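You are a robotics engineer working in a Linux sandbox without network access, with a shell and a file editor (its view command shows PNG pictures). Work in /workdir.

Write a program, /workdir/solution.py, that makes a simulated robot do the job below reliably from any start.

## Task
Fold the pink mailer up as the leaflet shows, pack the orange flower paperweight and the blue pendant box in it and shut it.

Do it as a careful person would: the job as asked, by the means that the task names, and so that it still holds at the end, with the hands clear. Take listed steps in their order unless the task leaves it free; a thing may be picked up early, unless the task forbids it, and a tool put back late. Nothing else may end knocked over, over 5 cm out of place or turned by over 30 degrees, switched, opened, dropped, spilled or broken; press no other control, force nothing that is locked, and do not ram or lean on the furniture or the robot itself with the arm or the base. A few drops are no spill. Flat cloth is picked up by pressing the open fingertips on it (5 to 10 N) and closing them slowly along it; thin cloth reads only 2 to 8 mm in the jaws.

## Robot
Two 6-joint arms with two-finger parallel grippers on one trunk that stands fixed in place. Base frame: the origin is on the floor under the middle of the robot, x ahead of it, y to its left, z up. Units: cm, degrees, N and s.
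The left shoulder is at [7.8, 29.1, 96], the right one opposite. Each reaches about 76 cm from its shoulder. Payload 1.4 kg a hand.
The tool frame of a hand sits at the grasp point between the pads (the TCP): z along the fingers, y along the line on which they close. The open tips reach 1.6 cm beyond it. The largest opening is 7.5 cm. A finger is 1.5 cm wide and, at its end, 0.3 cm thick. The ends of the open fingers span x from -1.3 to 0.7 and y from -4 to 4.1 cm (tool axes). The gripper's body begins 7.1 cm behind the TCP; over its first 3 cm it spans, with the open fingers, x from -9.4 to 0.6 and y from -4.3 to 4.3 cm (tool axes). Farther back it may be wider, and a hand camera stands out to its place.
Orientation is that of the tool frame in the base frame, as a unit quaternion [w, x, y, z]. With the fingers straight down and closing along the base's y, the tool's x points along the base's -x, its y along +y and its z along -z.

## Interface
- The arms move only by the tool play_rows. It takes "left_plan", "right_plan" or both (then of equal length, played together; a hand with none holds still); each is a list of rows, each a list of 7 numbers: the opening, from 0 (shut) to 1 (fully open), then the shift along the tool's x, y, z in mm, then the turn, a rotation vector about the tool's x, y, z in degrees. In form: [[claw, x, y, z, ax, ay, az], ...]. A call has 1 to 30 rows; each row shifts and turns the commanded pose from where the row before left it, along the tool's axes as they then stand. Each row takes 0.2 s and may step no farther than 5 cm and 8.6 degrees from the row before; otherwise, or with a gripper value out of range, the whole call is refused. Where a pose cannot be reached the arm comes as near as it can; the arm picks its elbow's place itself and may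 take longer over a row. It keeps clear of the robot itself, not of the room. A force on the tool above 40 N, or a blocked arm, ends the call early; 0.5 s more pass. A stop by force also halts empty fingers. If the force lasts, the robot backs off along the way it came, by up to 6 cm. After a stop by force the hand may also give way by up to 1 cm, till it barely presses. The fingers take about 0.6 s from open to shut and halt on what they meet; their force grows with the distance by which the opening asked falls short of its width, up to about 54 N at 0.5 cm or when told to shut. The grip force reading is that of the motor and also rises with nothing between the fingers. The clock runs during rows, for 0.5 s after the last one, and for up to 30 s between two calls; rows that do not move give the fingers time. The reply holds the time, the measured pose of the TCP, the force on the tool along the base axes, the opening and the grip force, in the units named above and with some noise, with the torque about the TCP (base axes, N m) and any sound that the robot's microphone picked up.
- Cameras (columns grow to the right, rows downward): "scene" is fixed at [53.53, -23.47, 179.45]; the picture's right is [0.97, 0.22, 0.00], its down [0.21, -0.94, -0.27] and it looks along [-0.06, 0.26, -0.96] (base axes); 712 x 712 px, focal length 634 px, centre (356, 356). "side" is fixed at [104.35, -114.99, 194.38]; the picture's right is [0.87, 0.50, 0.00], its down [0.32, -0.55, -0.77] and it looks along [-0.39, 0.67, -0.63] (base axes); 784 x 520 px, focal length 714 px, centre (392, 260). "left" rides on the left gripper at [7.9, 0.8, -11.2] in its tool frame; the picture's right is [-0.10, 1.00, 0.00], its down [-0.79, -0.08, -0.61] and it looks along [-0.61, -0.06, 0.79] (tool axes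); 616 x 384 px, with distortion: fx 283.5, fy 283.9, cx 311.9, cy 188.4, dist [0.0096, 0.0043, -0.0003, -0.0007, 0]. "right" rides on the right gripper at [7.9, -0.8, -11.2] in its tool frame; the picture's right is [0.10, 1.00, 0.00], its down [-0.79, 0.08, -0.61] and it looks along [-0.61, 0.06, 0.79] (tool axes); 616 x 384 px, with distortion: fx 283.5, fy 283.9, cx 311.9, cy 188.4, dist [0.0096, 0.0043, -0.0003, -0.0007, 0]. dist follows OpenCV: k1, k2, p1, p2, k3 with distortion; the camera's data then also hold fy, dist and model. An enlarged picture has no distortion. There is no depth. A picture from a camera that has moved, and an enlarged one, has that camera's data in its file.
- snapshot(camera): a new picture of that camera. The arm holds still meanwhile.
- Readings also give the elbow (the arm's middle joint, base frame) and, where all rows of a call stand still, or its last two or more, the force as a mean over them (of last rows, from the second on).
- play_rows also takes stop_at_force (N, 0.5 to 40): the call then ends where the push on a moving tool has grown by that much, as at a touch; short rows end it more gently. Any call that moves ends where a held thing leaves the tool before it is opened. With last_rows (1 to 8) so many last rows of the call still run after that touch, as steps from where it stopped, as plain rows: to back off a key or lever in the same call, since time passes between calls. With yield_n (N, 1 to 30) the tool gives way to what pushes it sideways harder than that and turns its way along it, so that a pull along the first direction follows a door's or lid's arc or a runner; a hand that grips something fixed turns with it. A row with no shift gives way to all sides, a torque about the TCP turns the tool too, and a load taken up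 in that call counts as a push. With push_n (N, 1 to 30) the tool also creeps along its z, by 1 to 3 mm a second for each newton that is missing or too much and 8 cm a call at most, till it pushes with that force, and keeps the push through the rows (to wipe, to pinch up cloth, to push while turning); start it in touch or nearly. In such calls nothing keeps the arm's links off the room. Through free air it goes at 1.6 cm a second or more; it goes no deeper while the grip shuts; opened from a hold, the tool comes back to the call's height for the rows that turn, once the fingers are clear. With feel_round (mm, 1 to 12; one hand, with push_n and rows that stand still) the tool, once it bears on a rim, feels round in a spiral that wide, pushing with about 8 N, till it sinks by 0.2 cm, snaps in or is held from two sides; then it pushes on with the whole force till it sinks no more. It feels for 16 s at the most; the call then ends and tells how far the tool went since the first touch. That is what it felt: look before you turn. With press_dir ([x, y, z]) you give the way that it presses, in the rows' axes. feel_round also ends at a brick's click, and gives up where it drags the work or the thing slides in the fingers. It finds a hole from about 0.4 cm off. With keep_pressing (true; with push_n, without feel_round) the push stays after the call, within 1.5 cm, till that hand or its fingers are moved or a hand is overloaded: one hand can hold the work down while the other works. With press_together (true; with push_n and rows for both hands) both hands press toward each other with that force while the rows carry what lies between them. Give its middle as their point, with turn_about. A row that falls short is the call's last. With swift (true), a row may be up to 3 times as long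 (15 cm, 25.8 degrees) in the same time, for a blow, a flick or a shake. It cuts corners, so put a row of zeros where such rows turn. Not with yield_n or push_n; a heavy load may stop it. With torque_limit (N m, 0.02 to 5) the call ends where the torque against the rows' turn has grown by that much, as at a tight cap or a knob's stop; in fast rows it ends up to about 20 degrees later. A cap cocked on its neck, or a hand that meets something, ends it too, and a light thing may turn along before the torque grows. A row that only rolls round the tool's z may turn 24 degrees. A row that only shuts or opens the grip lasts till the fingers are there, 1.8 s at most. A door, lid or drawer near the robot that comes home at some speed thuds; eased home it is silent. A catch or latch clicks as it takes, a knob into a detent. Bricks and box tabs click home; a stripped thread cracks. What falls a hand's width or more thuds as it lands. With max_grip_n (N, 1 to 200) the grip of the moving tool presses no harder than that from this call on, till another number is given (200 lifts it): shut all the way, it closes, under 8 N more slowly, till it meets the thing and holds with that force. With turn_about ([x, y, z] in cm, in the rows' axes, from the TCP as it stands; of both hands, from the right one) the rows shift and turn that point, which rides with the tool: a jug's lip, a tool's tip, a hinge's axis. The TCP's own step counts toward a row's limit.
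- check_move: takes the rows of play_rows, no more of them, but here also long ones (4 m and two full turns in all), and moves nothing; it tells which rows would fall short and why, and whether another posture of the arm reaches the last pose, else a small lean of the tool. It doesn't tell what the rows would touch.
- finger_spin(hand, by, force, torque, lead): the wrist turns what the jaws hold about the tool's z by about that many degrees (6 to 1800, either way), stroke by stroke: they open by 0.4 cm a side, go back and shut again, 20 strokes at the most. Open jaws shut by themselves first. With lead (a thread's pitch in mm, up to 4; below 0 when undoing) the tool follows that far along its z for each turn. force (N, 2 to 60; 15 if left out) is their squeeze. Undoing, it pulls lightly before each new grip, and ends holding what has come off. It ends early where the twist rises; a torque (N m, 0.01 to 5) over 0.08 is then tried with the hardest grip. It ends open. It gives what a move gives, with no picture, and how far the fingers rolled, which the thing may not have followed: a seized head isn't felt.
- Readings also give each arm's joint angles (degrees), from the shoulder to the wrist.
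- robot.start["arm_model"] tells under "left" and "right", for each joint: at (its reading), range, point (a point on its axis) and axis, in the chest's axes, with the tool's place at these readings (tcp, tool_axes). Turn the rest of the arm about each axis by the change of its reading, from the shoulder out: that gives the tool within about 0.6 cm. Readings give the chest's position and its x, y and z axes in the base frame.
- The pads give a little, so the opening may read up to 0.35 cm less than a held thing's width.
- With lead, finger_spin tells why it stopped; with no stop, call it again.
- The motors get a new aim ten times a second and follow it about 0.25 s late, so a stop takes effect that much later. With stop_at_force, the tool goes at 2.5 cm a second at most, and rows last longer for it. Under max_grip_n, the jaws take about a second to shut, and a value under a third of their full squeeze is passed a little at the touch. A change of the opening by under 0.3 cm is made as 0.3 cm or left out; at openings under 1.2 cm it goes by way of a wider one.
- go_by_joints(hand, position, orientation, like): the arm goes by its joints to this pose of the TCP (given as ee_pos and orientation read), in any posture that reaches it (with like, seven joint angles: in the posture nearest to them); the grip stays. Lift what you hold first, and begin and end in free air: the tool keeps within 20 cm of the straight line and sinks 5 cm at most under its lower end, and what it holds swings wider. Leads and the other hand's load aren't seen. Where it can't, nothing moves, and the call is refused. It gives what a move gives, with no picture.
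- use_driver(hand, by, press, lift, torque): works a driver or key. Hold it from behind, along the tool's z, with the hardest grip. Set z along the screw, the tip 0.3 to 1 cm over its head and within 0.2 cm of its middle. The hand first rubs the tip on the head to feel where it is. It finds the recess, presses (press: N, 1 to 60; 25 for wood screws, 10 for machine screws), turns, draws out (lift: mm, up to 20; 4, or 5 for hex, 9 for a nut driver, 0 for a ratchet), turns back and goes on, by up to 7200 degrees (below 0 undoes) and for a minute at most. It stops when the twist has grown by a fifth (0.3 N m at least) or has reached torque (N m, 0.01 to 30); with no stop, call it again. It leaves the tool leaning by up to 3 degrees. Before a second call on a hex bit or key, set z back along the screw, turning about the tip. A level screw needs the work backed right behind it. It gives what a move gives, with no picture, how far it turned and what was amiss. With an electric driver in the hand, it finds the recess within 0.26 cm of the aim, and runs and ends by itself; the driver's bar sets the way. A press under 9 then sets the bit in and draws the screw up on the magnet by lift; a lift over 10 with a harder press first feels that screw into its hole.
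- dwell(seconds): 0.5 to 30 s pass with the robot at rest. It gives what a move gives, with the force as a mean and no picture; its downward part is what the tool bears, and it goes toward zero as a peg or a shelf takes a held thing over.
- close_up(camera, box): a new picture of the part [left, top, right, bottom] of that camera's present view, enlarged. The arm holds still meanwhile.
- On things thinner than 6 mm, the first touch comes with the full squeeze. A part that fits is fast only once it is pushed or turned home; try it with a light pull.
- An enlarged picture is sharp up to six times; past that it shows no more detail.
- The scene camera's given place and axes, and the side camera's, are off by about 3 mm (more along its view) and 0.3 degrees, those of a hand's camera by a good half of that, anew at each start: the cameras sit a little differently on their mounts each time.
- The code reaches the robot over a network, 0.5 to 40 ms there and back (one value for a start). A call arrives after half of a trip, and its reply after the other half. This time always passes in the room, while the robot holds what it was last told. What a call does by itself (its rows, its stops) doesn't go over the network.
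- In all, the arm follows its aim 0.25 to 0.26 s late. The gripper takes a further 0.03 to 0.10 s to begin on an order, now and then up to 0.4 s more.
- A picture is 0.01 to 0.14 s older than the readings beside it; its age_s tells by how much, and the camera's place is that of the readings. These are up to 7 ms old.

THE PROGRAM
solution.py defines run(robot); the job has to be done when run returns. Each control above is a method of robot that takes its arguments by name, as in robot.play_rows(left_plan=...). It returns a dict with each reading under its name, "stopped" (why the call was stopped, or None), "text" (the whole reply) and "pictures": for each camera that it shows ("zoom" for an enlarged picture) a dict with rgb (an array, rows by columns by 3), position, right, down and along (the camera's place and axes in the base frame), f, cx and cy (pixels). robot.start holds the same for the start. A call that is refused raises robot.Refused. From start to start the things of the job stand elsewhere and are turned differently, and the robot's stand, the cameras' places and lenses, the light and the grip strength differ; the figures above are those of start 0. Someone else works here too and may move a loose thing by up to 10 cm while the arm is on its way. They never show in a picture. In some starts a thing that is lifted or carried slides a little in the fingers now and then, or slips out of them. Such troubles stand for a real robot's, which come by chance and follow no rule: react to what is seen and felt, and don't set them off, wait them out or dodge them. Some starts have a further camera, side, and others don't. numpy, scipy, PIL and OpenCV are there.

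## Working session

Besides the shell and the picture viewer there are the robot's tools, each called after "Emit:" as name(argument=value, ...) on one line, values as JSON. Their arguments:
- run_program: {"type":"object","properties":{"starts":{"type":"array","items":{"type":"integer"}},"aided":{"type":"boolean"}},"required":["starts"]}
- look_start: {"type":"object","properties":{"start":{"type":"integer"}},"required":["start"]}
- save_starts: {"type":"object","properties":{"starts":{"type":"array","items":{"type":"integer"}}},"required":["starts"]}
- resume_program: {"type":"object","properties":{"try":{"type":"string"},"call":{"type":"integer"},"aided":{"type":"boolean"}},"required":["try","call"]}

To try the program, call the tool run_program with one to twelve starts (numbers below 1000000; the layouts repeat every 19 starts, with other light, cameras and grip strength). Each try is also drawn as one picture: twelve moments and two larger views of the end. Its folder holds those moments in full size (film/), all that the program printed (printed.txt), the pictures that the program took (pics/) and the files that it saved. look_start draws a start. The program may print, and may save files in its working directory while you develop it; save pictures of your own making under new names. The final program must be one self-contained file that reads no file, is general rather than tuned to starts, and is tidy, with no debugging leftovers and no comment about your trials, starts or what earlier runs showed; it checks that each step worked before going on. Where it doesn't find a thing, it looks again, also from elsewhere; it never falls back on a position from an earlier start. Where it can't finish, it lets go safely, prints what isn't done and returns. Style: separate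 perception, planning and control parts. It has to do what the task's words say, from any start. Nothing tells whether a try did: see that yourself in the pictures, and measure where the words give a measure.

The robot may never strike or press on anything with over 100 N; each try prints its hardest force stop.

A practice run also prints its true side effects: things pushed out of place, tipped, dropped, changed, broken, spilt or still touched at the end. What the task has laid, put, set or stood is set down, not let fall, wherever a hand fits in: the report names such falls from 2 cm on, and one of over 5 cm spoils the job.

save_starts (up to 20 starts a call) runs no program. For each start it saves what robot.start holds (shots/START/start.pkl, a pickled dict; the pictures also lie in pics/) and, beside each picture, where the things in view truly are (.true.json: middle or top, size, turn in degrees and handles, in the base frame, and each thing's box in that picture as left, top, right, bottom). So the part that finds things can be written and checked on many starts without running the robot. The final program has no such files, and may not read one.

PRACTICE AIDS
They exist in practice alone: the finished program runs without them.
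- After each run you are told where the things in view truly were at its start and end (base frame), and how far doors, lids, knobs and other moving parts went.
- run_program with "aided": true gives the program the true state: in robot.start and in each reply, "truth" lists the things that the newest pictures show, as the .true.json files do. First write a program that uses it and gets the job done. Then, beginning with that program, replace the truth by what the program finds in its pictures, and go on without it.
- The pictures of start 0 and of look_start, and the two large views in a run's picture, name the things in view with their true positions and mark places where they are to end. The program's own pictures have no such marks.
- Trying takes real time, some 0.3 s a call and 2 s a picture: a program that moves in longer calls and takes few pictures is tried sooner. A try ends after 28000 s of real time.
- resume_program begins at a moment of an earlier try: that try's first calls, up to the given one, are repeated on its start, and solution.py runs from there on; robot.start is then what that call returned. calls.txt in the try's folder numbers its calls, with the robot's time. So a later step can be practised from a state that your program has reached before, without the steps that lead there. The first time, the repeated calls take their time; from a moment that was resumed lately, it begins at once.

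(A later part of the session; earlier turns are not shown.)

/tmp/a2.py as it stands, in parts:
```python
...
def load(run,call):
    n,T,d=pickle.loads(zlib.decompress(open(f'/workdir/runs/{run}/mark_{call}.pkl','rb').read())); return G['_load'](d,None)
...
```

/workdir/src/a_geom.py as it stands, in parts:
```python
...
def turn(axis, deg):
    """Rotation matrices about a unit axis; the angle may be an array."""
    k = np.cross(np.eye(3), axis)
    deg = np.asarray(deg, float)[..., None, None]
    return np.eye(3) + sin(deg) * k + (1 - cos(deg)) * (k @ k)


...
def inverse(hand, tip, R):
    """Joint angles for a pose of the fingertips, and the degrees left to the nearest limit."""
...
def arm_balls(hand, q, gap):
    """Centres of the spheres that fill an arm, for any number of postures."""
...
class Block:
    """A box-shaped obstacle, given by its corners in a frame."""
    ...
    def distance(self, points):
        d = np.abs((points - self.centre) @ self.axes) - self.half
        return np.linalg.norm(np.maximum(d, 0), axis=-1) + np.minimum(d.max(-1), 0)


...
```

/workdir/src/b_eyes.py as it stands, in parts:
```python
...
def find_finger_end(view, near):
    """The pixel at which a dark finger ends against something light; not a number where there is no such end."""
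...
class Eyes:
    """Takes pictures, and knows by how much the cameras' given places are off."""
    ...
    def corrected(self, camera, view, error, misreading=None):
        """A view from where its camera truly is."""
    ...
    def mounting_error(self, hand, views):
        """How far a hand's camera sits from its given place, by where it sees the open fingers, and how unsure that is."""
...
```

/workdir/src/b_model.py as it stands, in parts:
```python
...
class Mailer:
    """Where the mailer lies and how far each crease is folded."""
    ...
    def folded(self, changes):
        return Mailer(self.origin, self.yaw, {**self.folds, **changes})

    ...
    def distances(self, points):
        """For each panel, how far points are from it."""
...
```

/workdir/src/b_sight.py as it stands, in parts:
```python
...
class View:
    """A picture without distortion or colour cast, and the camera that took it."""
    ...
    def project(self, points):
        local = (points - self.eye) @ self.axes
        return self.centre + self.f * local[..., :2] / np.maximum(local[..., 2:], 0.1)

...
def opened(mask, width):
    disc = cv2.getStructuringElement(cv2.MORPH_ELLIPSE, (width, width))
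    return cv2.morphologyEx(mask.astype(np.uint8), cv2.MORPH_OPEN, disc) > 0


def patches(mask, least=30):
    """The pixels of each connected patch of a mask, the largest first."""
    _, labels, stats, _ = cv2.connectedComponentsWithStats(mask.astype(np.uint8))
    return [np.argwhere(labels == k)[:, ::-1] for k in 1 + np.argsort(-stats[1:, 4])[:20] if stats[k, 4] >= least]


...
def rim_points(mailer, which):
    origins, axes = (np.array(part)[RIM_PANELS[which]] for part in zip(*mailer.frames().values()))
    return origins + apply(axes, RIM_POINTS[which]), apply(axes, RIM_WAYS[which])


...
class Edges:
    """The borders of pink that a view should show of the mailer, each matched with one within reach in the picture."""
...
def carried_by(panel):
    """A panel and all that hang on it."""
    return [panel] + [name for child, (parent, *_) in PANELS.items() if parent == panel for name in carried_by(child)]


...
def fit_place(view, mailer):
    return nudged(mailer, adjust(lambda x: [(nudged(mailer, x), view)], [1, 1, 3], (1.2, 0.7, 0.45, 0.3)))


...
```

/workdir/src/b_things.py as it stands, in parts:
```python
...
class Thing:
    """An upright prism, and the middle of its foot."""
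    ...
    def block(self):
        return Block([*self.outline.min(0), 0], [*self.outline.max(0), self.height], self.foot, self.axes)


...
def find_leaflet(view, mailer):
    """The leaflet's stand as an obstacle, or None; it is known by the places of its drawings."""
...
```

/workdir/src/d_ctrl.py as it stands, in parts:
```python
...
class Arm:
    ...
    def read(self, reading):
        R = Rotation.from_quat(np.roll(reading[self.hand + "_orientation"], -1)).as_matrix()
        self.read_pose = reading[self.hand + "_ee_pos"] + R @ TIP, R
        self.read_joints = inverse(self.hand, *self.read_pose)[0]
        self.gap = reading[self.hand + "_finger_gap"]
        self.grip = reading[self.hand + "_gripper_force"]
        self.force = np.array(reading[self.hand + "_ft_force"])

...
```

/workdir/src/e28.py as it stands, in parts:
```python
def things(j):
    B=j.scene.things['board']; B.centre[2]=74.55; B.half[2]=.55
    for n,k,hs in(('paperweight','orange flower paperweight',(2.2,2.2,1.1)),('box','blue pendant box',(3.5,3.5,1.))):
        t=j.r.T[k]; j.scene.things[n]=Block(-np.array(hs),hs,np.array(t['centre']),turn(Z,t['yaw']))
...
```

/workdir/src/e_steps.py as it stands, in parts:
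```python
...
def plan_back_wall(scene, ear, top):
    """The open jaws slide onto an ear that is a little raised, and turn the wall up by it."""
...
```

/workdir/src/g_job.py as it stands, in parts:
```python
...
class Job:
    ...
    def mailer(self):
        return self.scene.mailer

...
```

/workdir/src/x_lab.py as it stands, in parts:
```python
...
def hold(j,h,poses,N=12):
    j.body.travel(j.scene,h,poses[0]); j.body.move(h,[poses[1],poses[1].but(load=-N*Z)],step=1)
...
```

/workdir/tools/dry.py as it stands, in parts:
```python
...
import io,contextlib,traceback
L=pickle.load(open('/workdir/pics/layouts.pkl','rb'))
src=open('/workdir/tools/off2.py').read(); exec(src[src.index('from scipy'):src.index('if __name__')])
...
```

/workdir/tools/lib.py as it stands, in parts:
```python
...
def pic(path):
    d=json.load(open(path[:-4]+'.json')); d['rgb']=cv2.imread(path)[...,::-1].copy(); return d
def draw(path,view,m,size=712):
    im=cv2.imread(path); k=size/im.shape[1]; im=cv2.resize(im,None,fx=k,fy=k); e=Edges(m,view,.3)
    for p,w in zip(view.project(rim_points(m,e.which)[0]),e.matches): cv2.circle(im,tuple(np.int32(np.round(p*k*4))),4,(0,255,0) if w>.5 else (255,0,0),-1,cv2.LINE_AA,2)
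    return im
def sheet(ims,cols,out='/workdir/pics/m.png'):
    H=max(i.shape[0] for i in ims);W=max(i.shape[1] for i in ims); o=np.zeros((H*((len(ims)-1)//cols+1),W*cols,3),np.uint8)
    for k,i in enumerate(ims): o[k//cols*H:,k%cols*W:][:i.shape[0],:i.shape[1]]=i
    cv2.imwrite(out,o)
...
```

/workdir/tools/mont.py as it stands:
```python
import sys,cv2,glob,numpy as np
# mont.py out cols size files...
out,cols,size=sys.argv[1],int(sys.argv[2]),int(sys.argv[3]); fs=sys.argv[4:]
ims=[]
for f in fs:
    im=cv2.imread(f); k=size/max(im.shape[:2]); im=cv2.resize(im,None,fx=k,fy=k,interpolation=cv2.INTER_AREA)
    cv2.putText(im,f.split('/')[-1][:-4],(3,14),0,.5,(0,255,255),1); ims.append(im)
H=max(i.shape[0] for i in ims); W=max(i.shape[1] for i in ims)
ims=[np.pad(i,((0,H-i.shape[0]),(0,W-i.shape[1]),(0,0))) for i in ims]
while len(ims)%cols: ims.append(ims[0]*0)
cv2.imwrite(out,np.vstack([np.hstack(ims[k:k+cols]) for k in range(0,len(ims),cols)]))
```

```bash
cd /workdir && cat > /tmp/a3.py <<'E'
import sys; sys.path.insert(0,'/workdir/tools')
from lib import *
class Rb: pass
out=[]
for s in sorted(int(os.path.basename(d)) for d in glob.glob('shots/*')):
    r=Rb(); r.start=pickle.load(open(f'shots/{s}/start.pkl','rb')); arms={h:Arm(h,r.start) for h in SIDE}; E=Eyes(r,arms)
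    row=[]
    for h in SIDE:
        m=E.mounting_error(h,[E.lenses[h]]*2); row+=list(m[0]) if m[1]<.1 else [np.nan]*3
    out.append(row)
out=np.array(out); print(len(out)); print(np.nanmean(out,0),np.nanstd(out,0),np.isnan(out).sum(0)); print(out[:,[2,5]].T)
run='083_start0'; ims=[]
r=Rb(); r.start=pickle.load(open(f'shots/0/start.pkl','rb')); arms={h:Arm(h,r.start) for h in SIDE}; E=Eyes(r,arms)
for f in sorted(glob.glob(f'runs/{run}/pics/*_left.png'))[:6]:
    v=View(pic(f)); (place,axes),lens=E.mounts['left'],E.lenses['left']; ends=(FINGER_ENDS-place)@axes; px=lens.centre+lens.f*ends[:,:2]/ends[:,2:]
    seen=[find_finger_end(v,p) for p in px]; print(f[-12:],px.ravel(),np.ravel(seen))
    for p,q in zip(px,seen):
        u,w=np.int32(p); im=cv2.resize(np.uint8(np.clip(v.bright[w-20:w+30,u-25:u+25]*200,0,255)),None,fx=4,fy=4,interpolation=0); im=cv2.cvtColor(im,cv2.COLOR_GRAY2BGR)
        cv2.circle(im,tuple(np.int32((p-[u-25,w-20]+.5)*4)),2,(0,0,255),-1)
        if np.isfinite(q).all(): cv2.circle(im,tuple(np.int32((q-[u-25,w-20]+.5)*4)),2,(0,255,0),-1)
        ims.append(im)
sheet(ims,6)
E
timeout 200 python3 /tmp/a3.py
```

```text
19
[ 0.03 -0.03  0.64  0.07 -0.04  0.42] [0.1  0.16 0.27 0.13 0.15 0.29] [ 0  0  0 11 11 11]
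[[ 0.75  1.    0.83 -0.14  0.47  0.65  0.63  0.39  0.63  0.69  0.61  0.82  0.98  0.74  0.86  0.77  0.88  0.51  0.17]
 [ 0.81  0.28  0.29   nan   nan   nan   nan   nan  0.53   nan  0.49   nan   nan  0.74  0.42 -0.19   nan   nan   nan]]
000_left.png [385.32 143.91 239.08 156.32] [390.28 139.73 236.27 153.81]
009_left.png [385.32 143.91 239.08 156.32] [390.54 139.89 236.43 153.74]
012_left.png [385.32 143.91 239.08 156.32] [390.53 139.92 236.45 153.72]
016_left.png [385.32 143.91 239.08 156.32] [392.37 139.74 236.48 153.65]
019_left.png [385.32 143.91 239.08 156.32] [390.6  139.81 236.4  153.71]
023_left.png [385.32 143.91 239.08 156.32] [390.47 140.11 236.23 153.62]
```

View /workdir/pics/m.png

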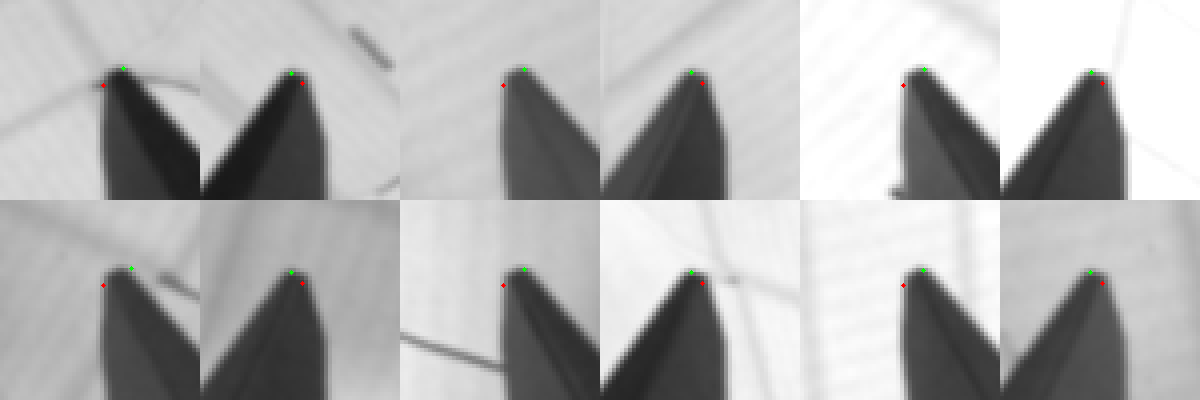

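```bash
cd /workdir && ls runs/083_start7/film runs/083_start15/film | tr '\n' ' '; ls runs/083_start7/pics | grep png | tail -24 | tr '\n' ' '; grep -h "left the tool" runs/0[4-8]*/printed.txt | cut -c1-300 | head -3; python3 tools/mont.py pics/m.png 3 500 $(ls runs/083_start7/film/* | tail -2) $(ls runs/083_start7/pics/*.png | tail -4)
```

```text
runs/083_start15/film: 00_0s.png 01_442s.png 02_589s.png 03_702s.png 04_774s.png 05_818s.png 06_876s.png 07_906s.png 08_935s.png 09_969s.png 10_1044s.png 11_1115s.png  runs/083_start7/film: 00_0s.png 01_31s.png 02_69s.png 03_108s.png 04_151s.png 05_198s.png 06_263s.png 07_343s.png 08_429s.png 09_492s.png 10_542s.png 11_559s.png 282_zoom.png 289_zoom.png 290_zoom.png 291_zoom.png 292_scene.png 294_zoom.png 301_zoom.png 302_zoom.png 303_zoom.png 304_scene.png 306_zoom.png 321_zoom.png 322_scene.png 323_zoom.png 324_zoom.png 325_zoom.png 326_scene.png 328_zoom.png 343_zoom.png 344_scene.png 345_zoom.png 346_zoom.png 347_zoom.png 348_scene.png TEXT 320 ['stopped in row 1 (left hand): the held thing left the tool; the commanded pose is now the measured one']
TEXT 305 ['stopped in row 3 (left hand): the held thing left the tool; the commanded pose is now the measured one']
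TEXT 327 ['stopped in row 5 (left hand): the held thing left the tool; the commanded pose is now the measured one']
```

View /workdir/pics/m.png

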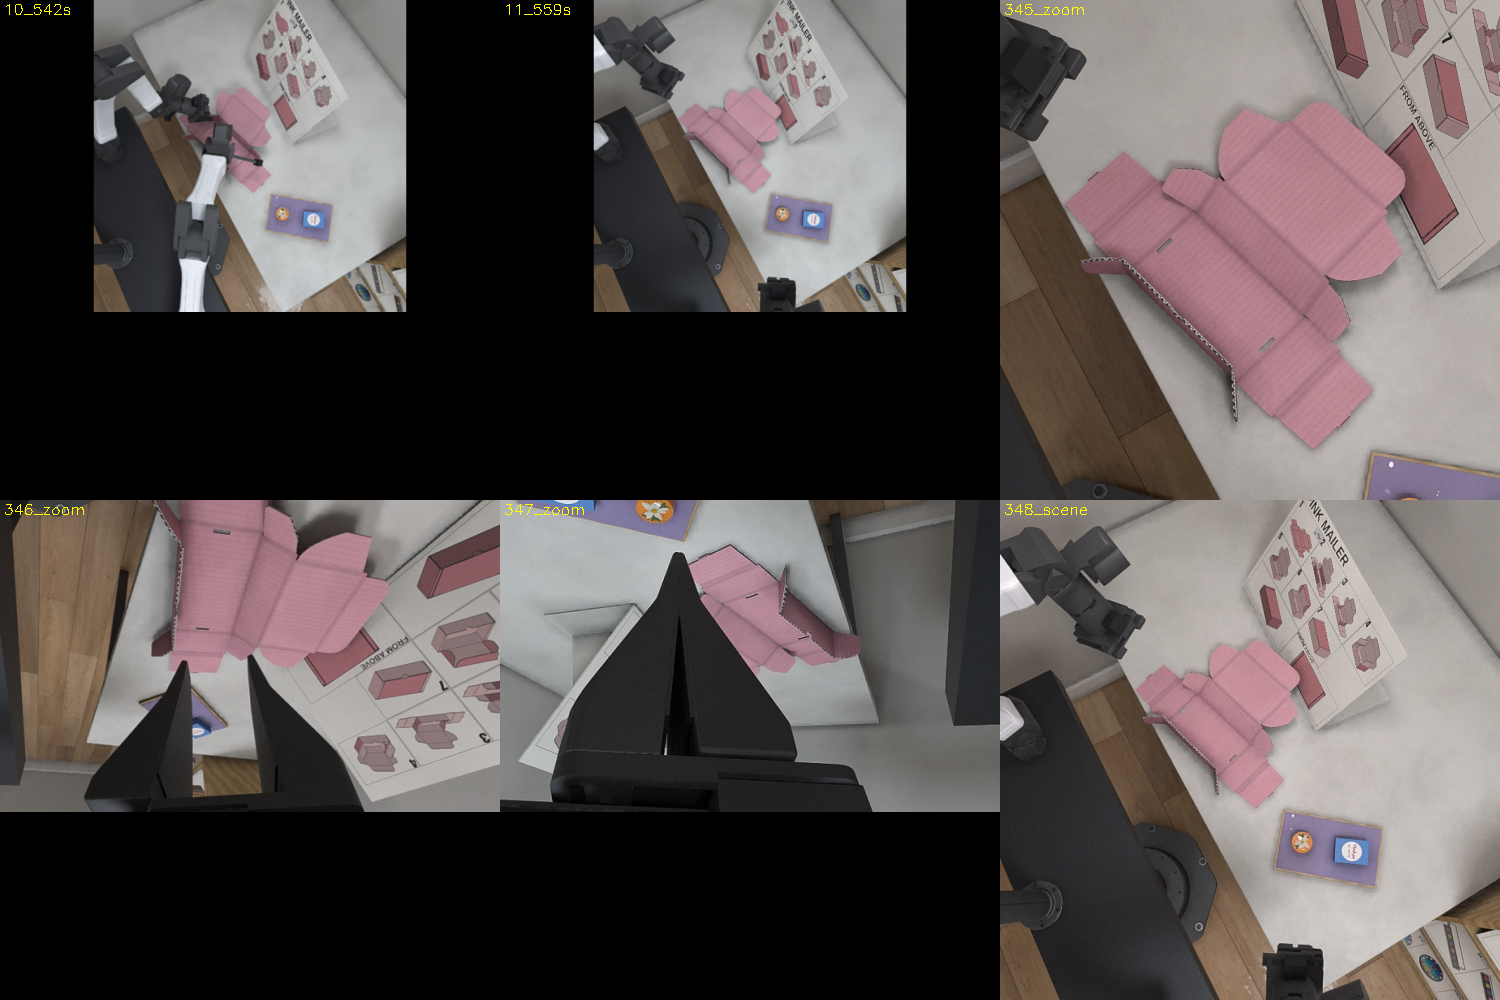

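```bash
cd /workdir && cat >> tools/lib.py <<'E'
G['DevJob']=Job
def load(run,call):
    n,T,d=pickle.loads(zlib.decompress(open(f'/workdir/runs/{run}/mark_{call}.pkl','rb').read())); return G['_load'](d,None)
def marks(run): return sorted(int(re.findall(r'mark_(\d+)',f)[0]) for f in glob.glob(f'/workdir/runs/{run}/mark_*'))
E
cat > /tmp/a4.py <<'E'
import sys; sys.path.insert(0,'/workdir/tools')
from lib import *
print(marks('083_start7'),marks('083_start2'))
job=load('083_start7',304); p=plan_back_wall(job.scene,'left back ear',52); h=OTHER[p.hand]; hp=p.hold_poses[1]
B=arm_balls(h,inverse(h,hp.tip,hp.R)[0],0)
for a in range(0,60,8):
    d=job.mailer.folded({BACK:a}).distances(B); print(a,{k:(v-RADII).min().round(1) for k,v in d.items() if (v-RADII).min()<1.5 and k!='base'})
E
timeout 200 python3 /tmp/a4.py; grep -n "MARK\|BW=-22" runs/083_start2/printed.txt | tail -8 | cut -c1-100; ls runs/083_start2/pics | grep png | tail -32 | tr '\n' ' '
```

```text
[56, 89, 99, 115, 145, 173, 198, 229, 245, 257, 269, 290, 311] [55, 101, 133, 149, 155, 171, 183, 195, 216, 235, 247, 268]
44:MARK 171  stage 2 t 0 real 287
52:MARK 183  stage 2 t 0 real 311
57:MARK 195  stage 2 t 0 real 331
61:TRUE [ 33.7  16.7 -81. ] FW=92 BW=22 RFE=-40 LFE=-40 LBE=25 | err [-0.08  0.25  0.41] BW=-22 RFE=
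62:MARK 216  stage 2 t 0 real 390
68:MARK 235  stage 2 t 0 real 444
76:MARK 247  stage 2 t 0 real 468
81:MARK 268  stage 2 t 0 real 526
211_zoom.png 212_zoom.png 213_scene.png 215_zoom.png 222_zoom.png 223_zoom.png 224_zoom.png 225_scene.png 227_zoom.png 243_zoom.png 244_scene.png 245_zoom.png 246_zoom.png 247_zoom.png 248_scene.png 250_zoom.png 266_zoom.png 267_zoom.png 268_zoom.png 269_scene.png 271_zoom.png 278_zoom.png 279_zoom.png 280_zoom.png 281_scene.png 283_zoom.png 298_zoom.png 299_scene.png 300_zoom.png 301_zoom.png 302_zoom.png 303_scene.png Traceback (most recent call last):
  File "/tmp/a4.py", line 4, in <module>
    job=load('083_start7',304); p=plan_back_wall(job.scene,'left back ear',52); h=OTHER[p.hand]; hp=p.hold_poses[1]
  File "/workdir/tools/lib.py", line 23, in load
    n,T,d=pickle.loads(zlib.decompress(open(f'/workdir/runs/{run}/mark_{call}.pkl','rb').read())); return G['_load'](d,None)
                                       ~~~~^^^^^^^^^^^^^^^^^^^^^^^^^^^^^^^^^^^^^^^^^^^^^
FileNotFoundError: [Errno 2] No such file or directory: '/workdir/runs/083_start7/mark_304.pkl'
```

```bash
cd /workdir && sed -i 's/,304)/,269)/' /tmp/a4.py && cat >> /tmp/a4.py <<'E'
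job=load('083_start2',195); m=job.mailer.folded({BACK:25,'left back ear':28}); E=job.eyes
P='runs/083_start2/pics/'
above=E.corrected('scene',View(pic(P+'245_zoom.png')),E.errors['scene'])
print(fit_place(above,m).place)
def hv(h,f):
    v=View(pic(f)); place,axes=E.mounts[h]; R=v.axes@axes.T; v.joints=inverse(h,v.eye-R@place,R)[0]; return E.corrected(h,v,E.errors[h])
vs=[above,hv('left',P+'246_zoom.png'),hv('right',P+'247_zoom.png')]
m=fit_place(above,m)
for a in range(0,40,4): print(a,[(np.round((Edges(m.folded({BACK:a}),v,.25,carried_by(BACK)).matches-.35).sum(),1)) for v in vs])
sheet([draw(P+f,v,m.folded({BACK:22}),560) for f,v in zip(('245_zoom.png','246_zoom.png','247_zoom.png'),vs)],3)
E
timeout 200 python3 /tmp/a4.py
```

```text
[56, 89, 99, 115, 145, 173, 198, 229, 245, 257, 269, 290, 311] [55, 101, 133, 149, 155, 171, 183, 195, 216, 235, 247, 268]
0 {}
8 {}
16 {}
24 {}
32 {}
40 {}
48 {}
56 {}
[ 33.77  16.84 -80.68]
0 [np.float64(53.6), np.float64(46.6), np.float64(-0.5)]
4 [np.float64(20.4), np.float64(-11.8), np.float64(-14.8)]
8 [np.float64(0.7), np.float64(-28.2), np.float64(-18.6)]
12 [np.float64(-6.8), np.float64(-37.8), np.float64(-20.4)]
16 [np.float64(-10.6), np.float64(-42.5), np.float64(-22.2)]
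20 [np.float64(-11.7), np.float64(-40.8), np.float64(-27.6)]
24 [np.float64(-26.6), np.float64(-45.0), np.float64(-29.9)]
28 [np.float64(-36.1), np.float64(-51.5), np.float64(-30.3)]
32 [np.float64(-26.6), np.float64(-49.2), np.float64(-31.3)]
36 [np.float64(-34.9), np.float64(-51.1), np.float64(-31.9)]
```

View /workdir/pics/m.png

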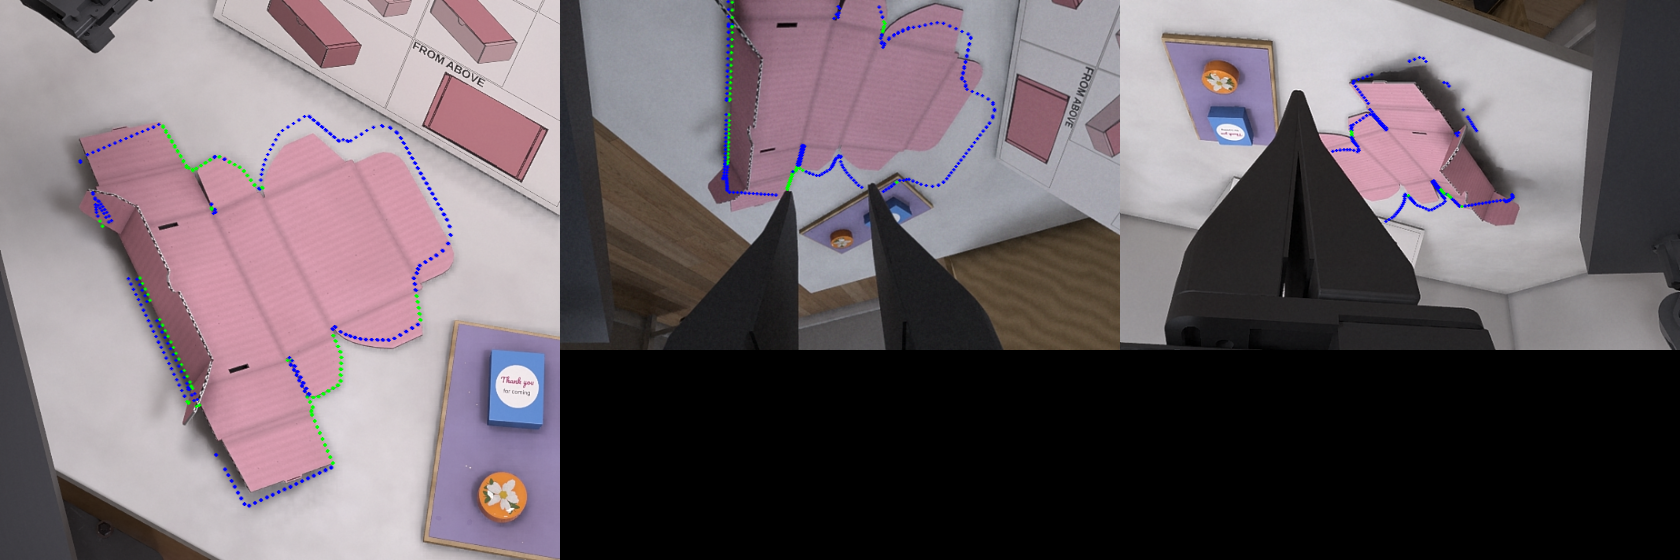

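```bash
cd /workdir
cat > /tmp/a5.py <<'E'
import sys; sys.path.insert(0,'/workdir/tools')
from lib import *
job=load('083_start7',269); m=job.mailer; E=job.eyes; print(job.scene.things['leaflet'].distance(rim_points(m,slice(None))[0]).min())
P='runs/083_start7/pics/'; ims=[]
for f in ('301_zoom.png','306_zoom.png','323_zoom.png'):
    v=E.corrected('scene',View(pic(P+f)),E.errors['scene']); im=draw(P+f,v,m,520); b=job.scene.things['leaflet']; foot=b.centre-b.axes@(b.half*[0,1,1])
    k=520/v.size[0]; cv2.line(im,*[tuple(np.int32(v.project(foot+s*21*b.axes[:,0])*k)) for s in(1,-1)],(0,0,255),1); ims.append(im)
sheet(ims,3)
p=plan_back_wall(job.scene,'left back ear',52); h=p.hand
for ps in p.poses:
    B=arm_balls(h,inverse(h,ps.tip,ps.R)[0],ps.gap); print(ps.R[:,2],ps.R[:,0])
E
timeout 200 python3 /tmp/a5.py
```

```text
7.950673556604228
[-0.03 -0.69 -0.73] [-0.98 -0.11  0.15]
[-0.03 -0.69 -0.73] [-0.98 -0.11  0.15]
[-0.03 -0.69 -0.73] [-0.98 -0.11  0.15]
[ 0.13 -0.65 -0.75] [-0.99 -0.12 -0.08]
[ 0.3  -0.61 -0.74] [-0.95 -0.1  -0.3 ]
[ 0.46 -0.57 -0.68] [-0.85 -0.08 -0.51]
[ 0.61 -0.53 -0.59] [-0.72 -0.05 -0.7 ]
```

View /workdir/pics/m.png

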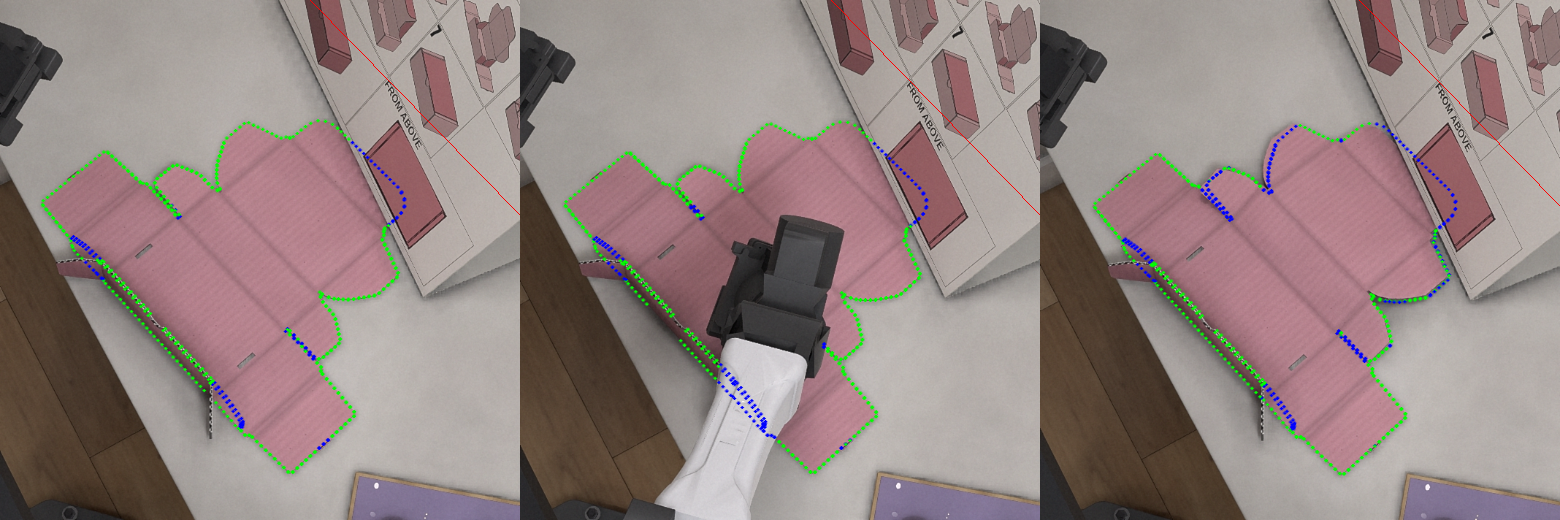

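```bash
cd /workdir && cat > /tmp/a6.py <<'E'
import sys; sys.path.insert(0,'/workdir/tools')
from lib import *
L=pickle.load(open('/workdir/pics/layouts.pkl','rb')); ims=[]
for s in (0,2,5,7,14,15):
    run=f'083_start{s}'; job=load(run,marks(run)[0]); f=sorted(glob.glob(f'runs/{run}/pics/*_scene.png'))[1]; v=View(pic(f))
    im=cv2.resize(cv2.imread(f),(500,500)); k=500/v.size[0]
    lb=Block((0,0,0),(1,1,1)); lb.__dict__.update(L[s][3])
    for b,c in((job.scene.things['leaflet'],(0,0,255)),(lb,(0,255,0))):
        foot=b.centre-b.axes@(b.half*[0,1,1]); pts=np.array([foot+b.axes@p for p in((-21,0,0),(21,0,0),(21,0,31),(-21,0,31))]); cv2.polylines(im,[np.int32(v.project(pts)*k)],True,c,1)
    for p in patches(opened(v.pink>.25,5),60): cv2.circle(im,tuple(np.int32(p.mean(0)*k)),3,(255,0,0),-1)
    ims.append(im)
sheet(ims,3)
E
timeout 200 python3 /tmp/a6.py; python3 -c "
import json;print([ (t['name'],) for t in json.load(open('/workdir/shots/7/pics/000_scene.true.json')) if 'mailer' not in t['name']])" 2>&1 | tail -1; ls shots/7 shots/7/pics | head -20
```

```text
TypeError: string indices must be integers, not 'str'
shots/7:
pics
start.pkl

shots/7/pics:
000_left.json
000_left.png
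000_left.true.json
000_right.json
000_right.png
000_right.true.json
000_scene.json
000_scene.png
000_scene.true.json
000_side.json
000_side.png
000_side.true.json
```

View /workdir/pics/m.png

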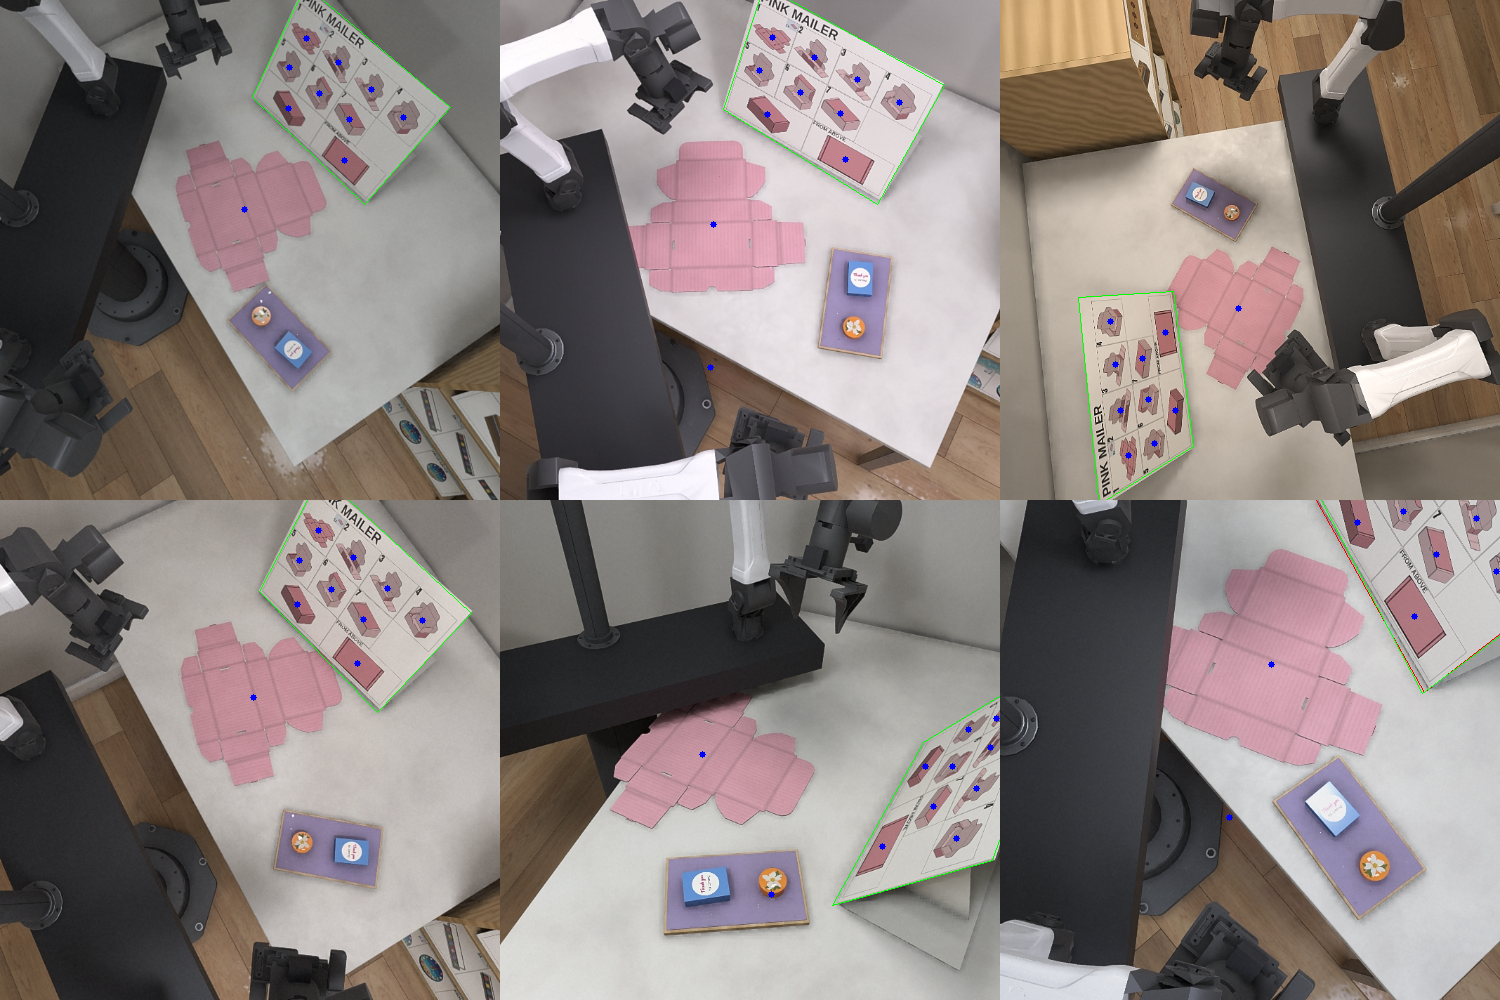

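```bash
cd /workdir && cat > /tmp/a7.py <<'E'
import sys; sys.path.insert(0,'/workdir/tools')
from lib import *
run='083_start7'; job=load(run,56)
for f in sorted(glob.glob(f'runs/{run}/pics/*_scene.png')):
    b=find_leaflet(View(pic(f)),job.mailer)
    if b: print(f[-13:],b.centre-b.axes@(b.half*[0,1,1]),np.degrees(np.arctan2(b.axes[1,0],b.axes[0,0])).round())
E
timeout 200 python3 /tmp/a7.py; python3 tools/mont.py pics/m.png 4 400 runs/083_start7/film/0[4-9]* runs/083_start7/pics/000_side.png runs/083_start7/pics/009_left.png
```

```text
000_scene.png [72.77 23.87 74.  ] -79.0
004_scene.png [72.77 23.86 74.  ] -79.0
068_scene.png [72.78 23.86 74.  ] -79.0
109_scene.png [68.21 49.56 74.  ] -93.0
121_scene.png [68.28 50.19 74.  ] -95.0
140_scene.png [68.3  49.85 74.  ] -94.0
169_scene.png [71.38 28.   74.  ] -85.0
173_scene.png [71.39 28.   74.  ] -85.0
199_scene.png [75.83 28.53 74.  ] -80.0
203_scene.png [75.84 28.52 74.  ] -80.0
226_scene.png [75.84 28.53 74.  ] -80.0
230_scene.png [75.83 28.51 74.  ] -80.0
263_scene.png [76.  28.7 74. ] -79.0
280_scene.png [76.36 28.71 74.  ] -79.0
292_scene.png [70.37 28.88 74.  ] -89.0
304_scene.png [66.29 47.98 74.  ] -98.0
322_scene.png [66.51 48.13 74.  ] -99.0
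326_scene.png [66.51 48.14 74.  ] -99.0
344_scene.png [65.99 47.33 74.  ] -98.0
348_scene.png [65.99 47.33 74.  ] -98.0[ WARN:0@0.058] global loadsave.cpp:275 findDecoder imread_('runs/083_start7/pics/009_left.png'): can't open/read file: check file path/integrity
Traceback (most recent call last):
  File "/workdir/tools/mont.py", line 6, in <module>
    im=cv2.imread(f); k=size/max(im.shape[:2]); im=cv2.resize(im,None,fx=k,fy=k,interpolation=cv2.INTER_AREA)
                                 ^^^^^^^^
AttributeError: 'NoneType' object has no attribute 'shape'
```

View /workdir/pics/m.png

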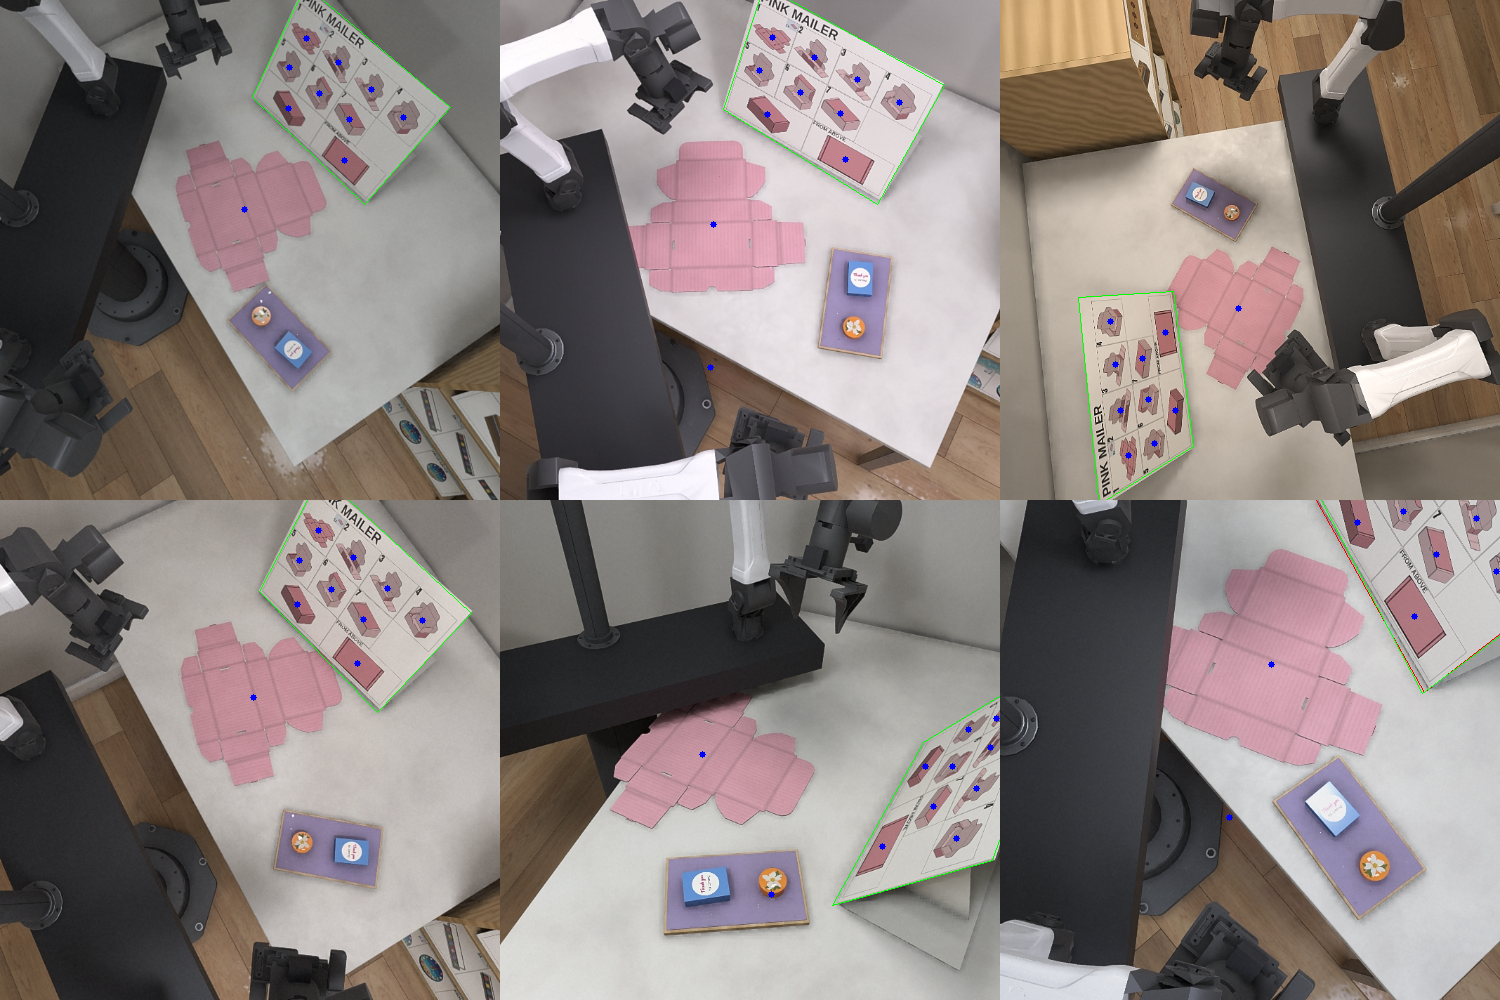

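```bash
cd /workdir && cat > /tmp/a8.py <<'E'
import sys; sys.path.insert(0,'/workdir/tools')
from lib import *
L=pickle.load(open('/workdir/pics/layouts.pkl','rb'))
for s in range(19):
    b=Block((0,0,0),(1,1,1)); b.__dict__.update(L[s][3]); m=Mailer(L[s][0],L[s][1]); P=rim_points(m,slice(None))[0]
    foot=b.centre-b.axes@(b.half*[0,1,1]); yaw=np.degrees(np.arctan2(b.axes[1,0],b.axes[0,0])); loc=(P-foot)@turn(Z,yaw); ok=np.abs(loc[:,0])<21
    bd=Thing('board',*L[s][2]).block()
    print(s,m.place,'leaflet',foot[:2],round(yaw),'depth under foot line %.1f'%loc[ok,1].max(),'at x %.0f'%loc[ok][loc[ok,1].argmax(),0],'board %.1f'%bd.distance(P).min())
E
timeout 200 python3 /tmp/a8.py; ls runs/083_start7/pics/*.png | head -20 | xargs -n1 basename | tr '\n' ' ';  python3 tools/mont.py pics/m.png 3 520 runs/083_start7/pics/00[56]_zoom.png runs/083_start7/pics/109_scene.png runs/083_start5/pics/00[45]_zoom.png runs/083_start7/pics/000_side.png
```

```text
0 [ 38.74  13.57 -58.12] leaflet [55.25 35.51] -35 depth under foot line -2.3 at x 3 board 0.5
1 [ 38.35   5.78 -63.98] leaflet [56.58 32.22] -40 depth under foot line -6.9 at x 7 board 4.6
2 [ 32.61  17.43 -14.29] leaflet [57.2  33.03] -51 depth under foot line -5.4 at x -13 board 5.3
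3 [ 41.7   17.94 -62.31] leaflet [72.32 24.58] -96 depth under foot line -5.8 at x 1 board 10.6
4 [ 32.55  10.58 -62.74] leaflet [59.4  35.32] -41 depth under foot line -11.1 at x 0 board 0.7
5 [  35.11   20.38 -127.38] leaflet [56.76 30.68] -91 depth under foot line 2.1 at x 20 board 4.3
6 [  38.54   16.44 -102.66] leaflet [66.83  6.67] -91 depth under foot line -2.9 at x -10 board 1.1
7 [  48.86   22.32 -104.73] leaflet [72.77 23.87] -79 depth under foot line 1.2 at x 2 board 7.9
8 [ 32.41  13.86 -72.6 ] leaflet [59.44 25.33] -34 depth under foot line -1.5 at x -5 board 6.7
9 [ 41.85  21.46 -85.66] leaflet [78.32 13.37] -85 depth under foot line -10.5 at x -16 board 12.3
10 [ 26.7   -7.2  -59.36] leaflet [56.22 -2.87] -87 depth under foot line -5.0 at x -3 board 7.5
11 [ 30.48  11.65 -20.15] leaflet [52.93 37.43] -45 depth under foot line -9.1 at x -2 board 0.6
12 [ 32.42  11.41 -56.67] leaflet [44.65 39.16] -53 depth under foot line -1.2 at x 12 board 4.6
13 [ 37.44  20.51 -64.26] leaflet [66.1  26.08] -94 depth under foot line -3.7 at x 1 board 5.8
14 [ 22.63   9.07 -50.24] leaflet [52.25 36.02] -56 depth under foot line -14.2 at x 8 board 6.3
15 [ 30.56  13.02 -17.87] leaflet [47.9  32.55] -63 depth under foot line -2.5 at x -3 board 1.2
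16 [ 27.09  10.24 -45.72] leaflet [61.58 24.88] -57 depth under foot line -11.3 at x -6 board 10.7
17 [38.09  9.63 -7.01] leaflet [50.15 31.16] -51 depth under foot line -0.8 at x -3 board 1.8
18 [  45.97   23.56 -114.05] leaflet [72.84  8.13] -84 depth under foot line -0.6 at x -11 board 13.2
000_left.png 000_right.png 000_scene.png 000_side.png 004_scene.png 005_zoom.png 006_zoom.png 010_left.png 013_left.png 017_left.png 020_left.png 024_left.png 028_left.png 031_left.png 037_right.png 040_right.png 044_right.png 047_right.png 051_right.png 054_right.png 
```

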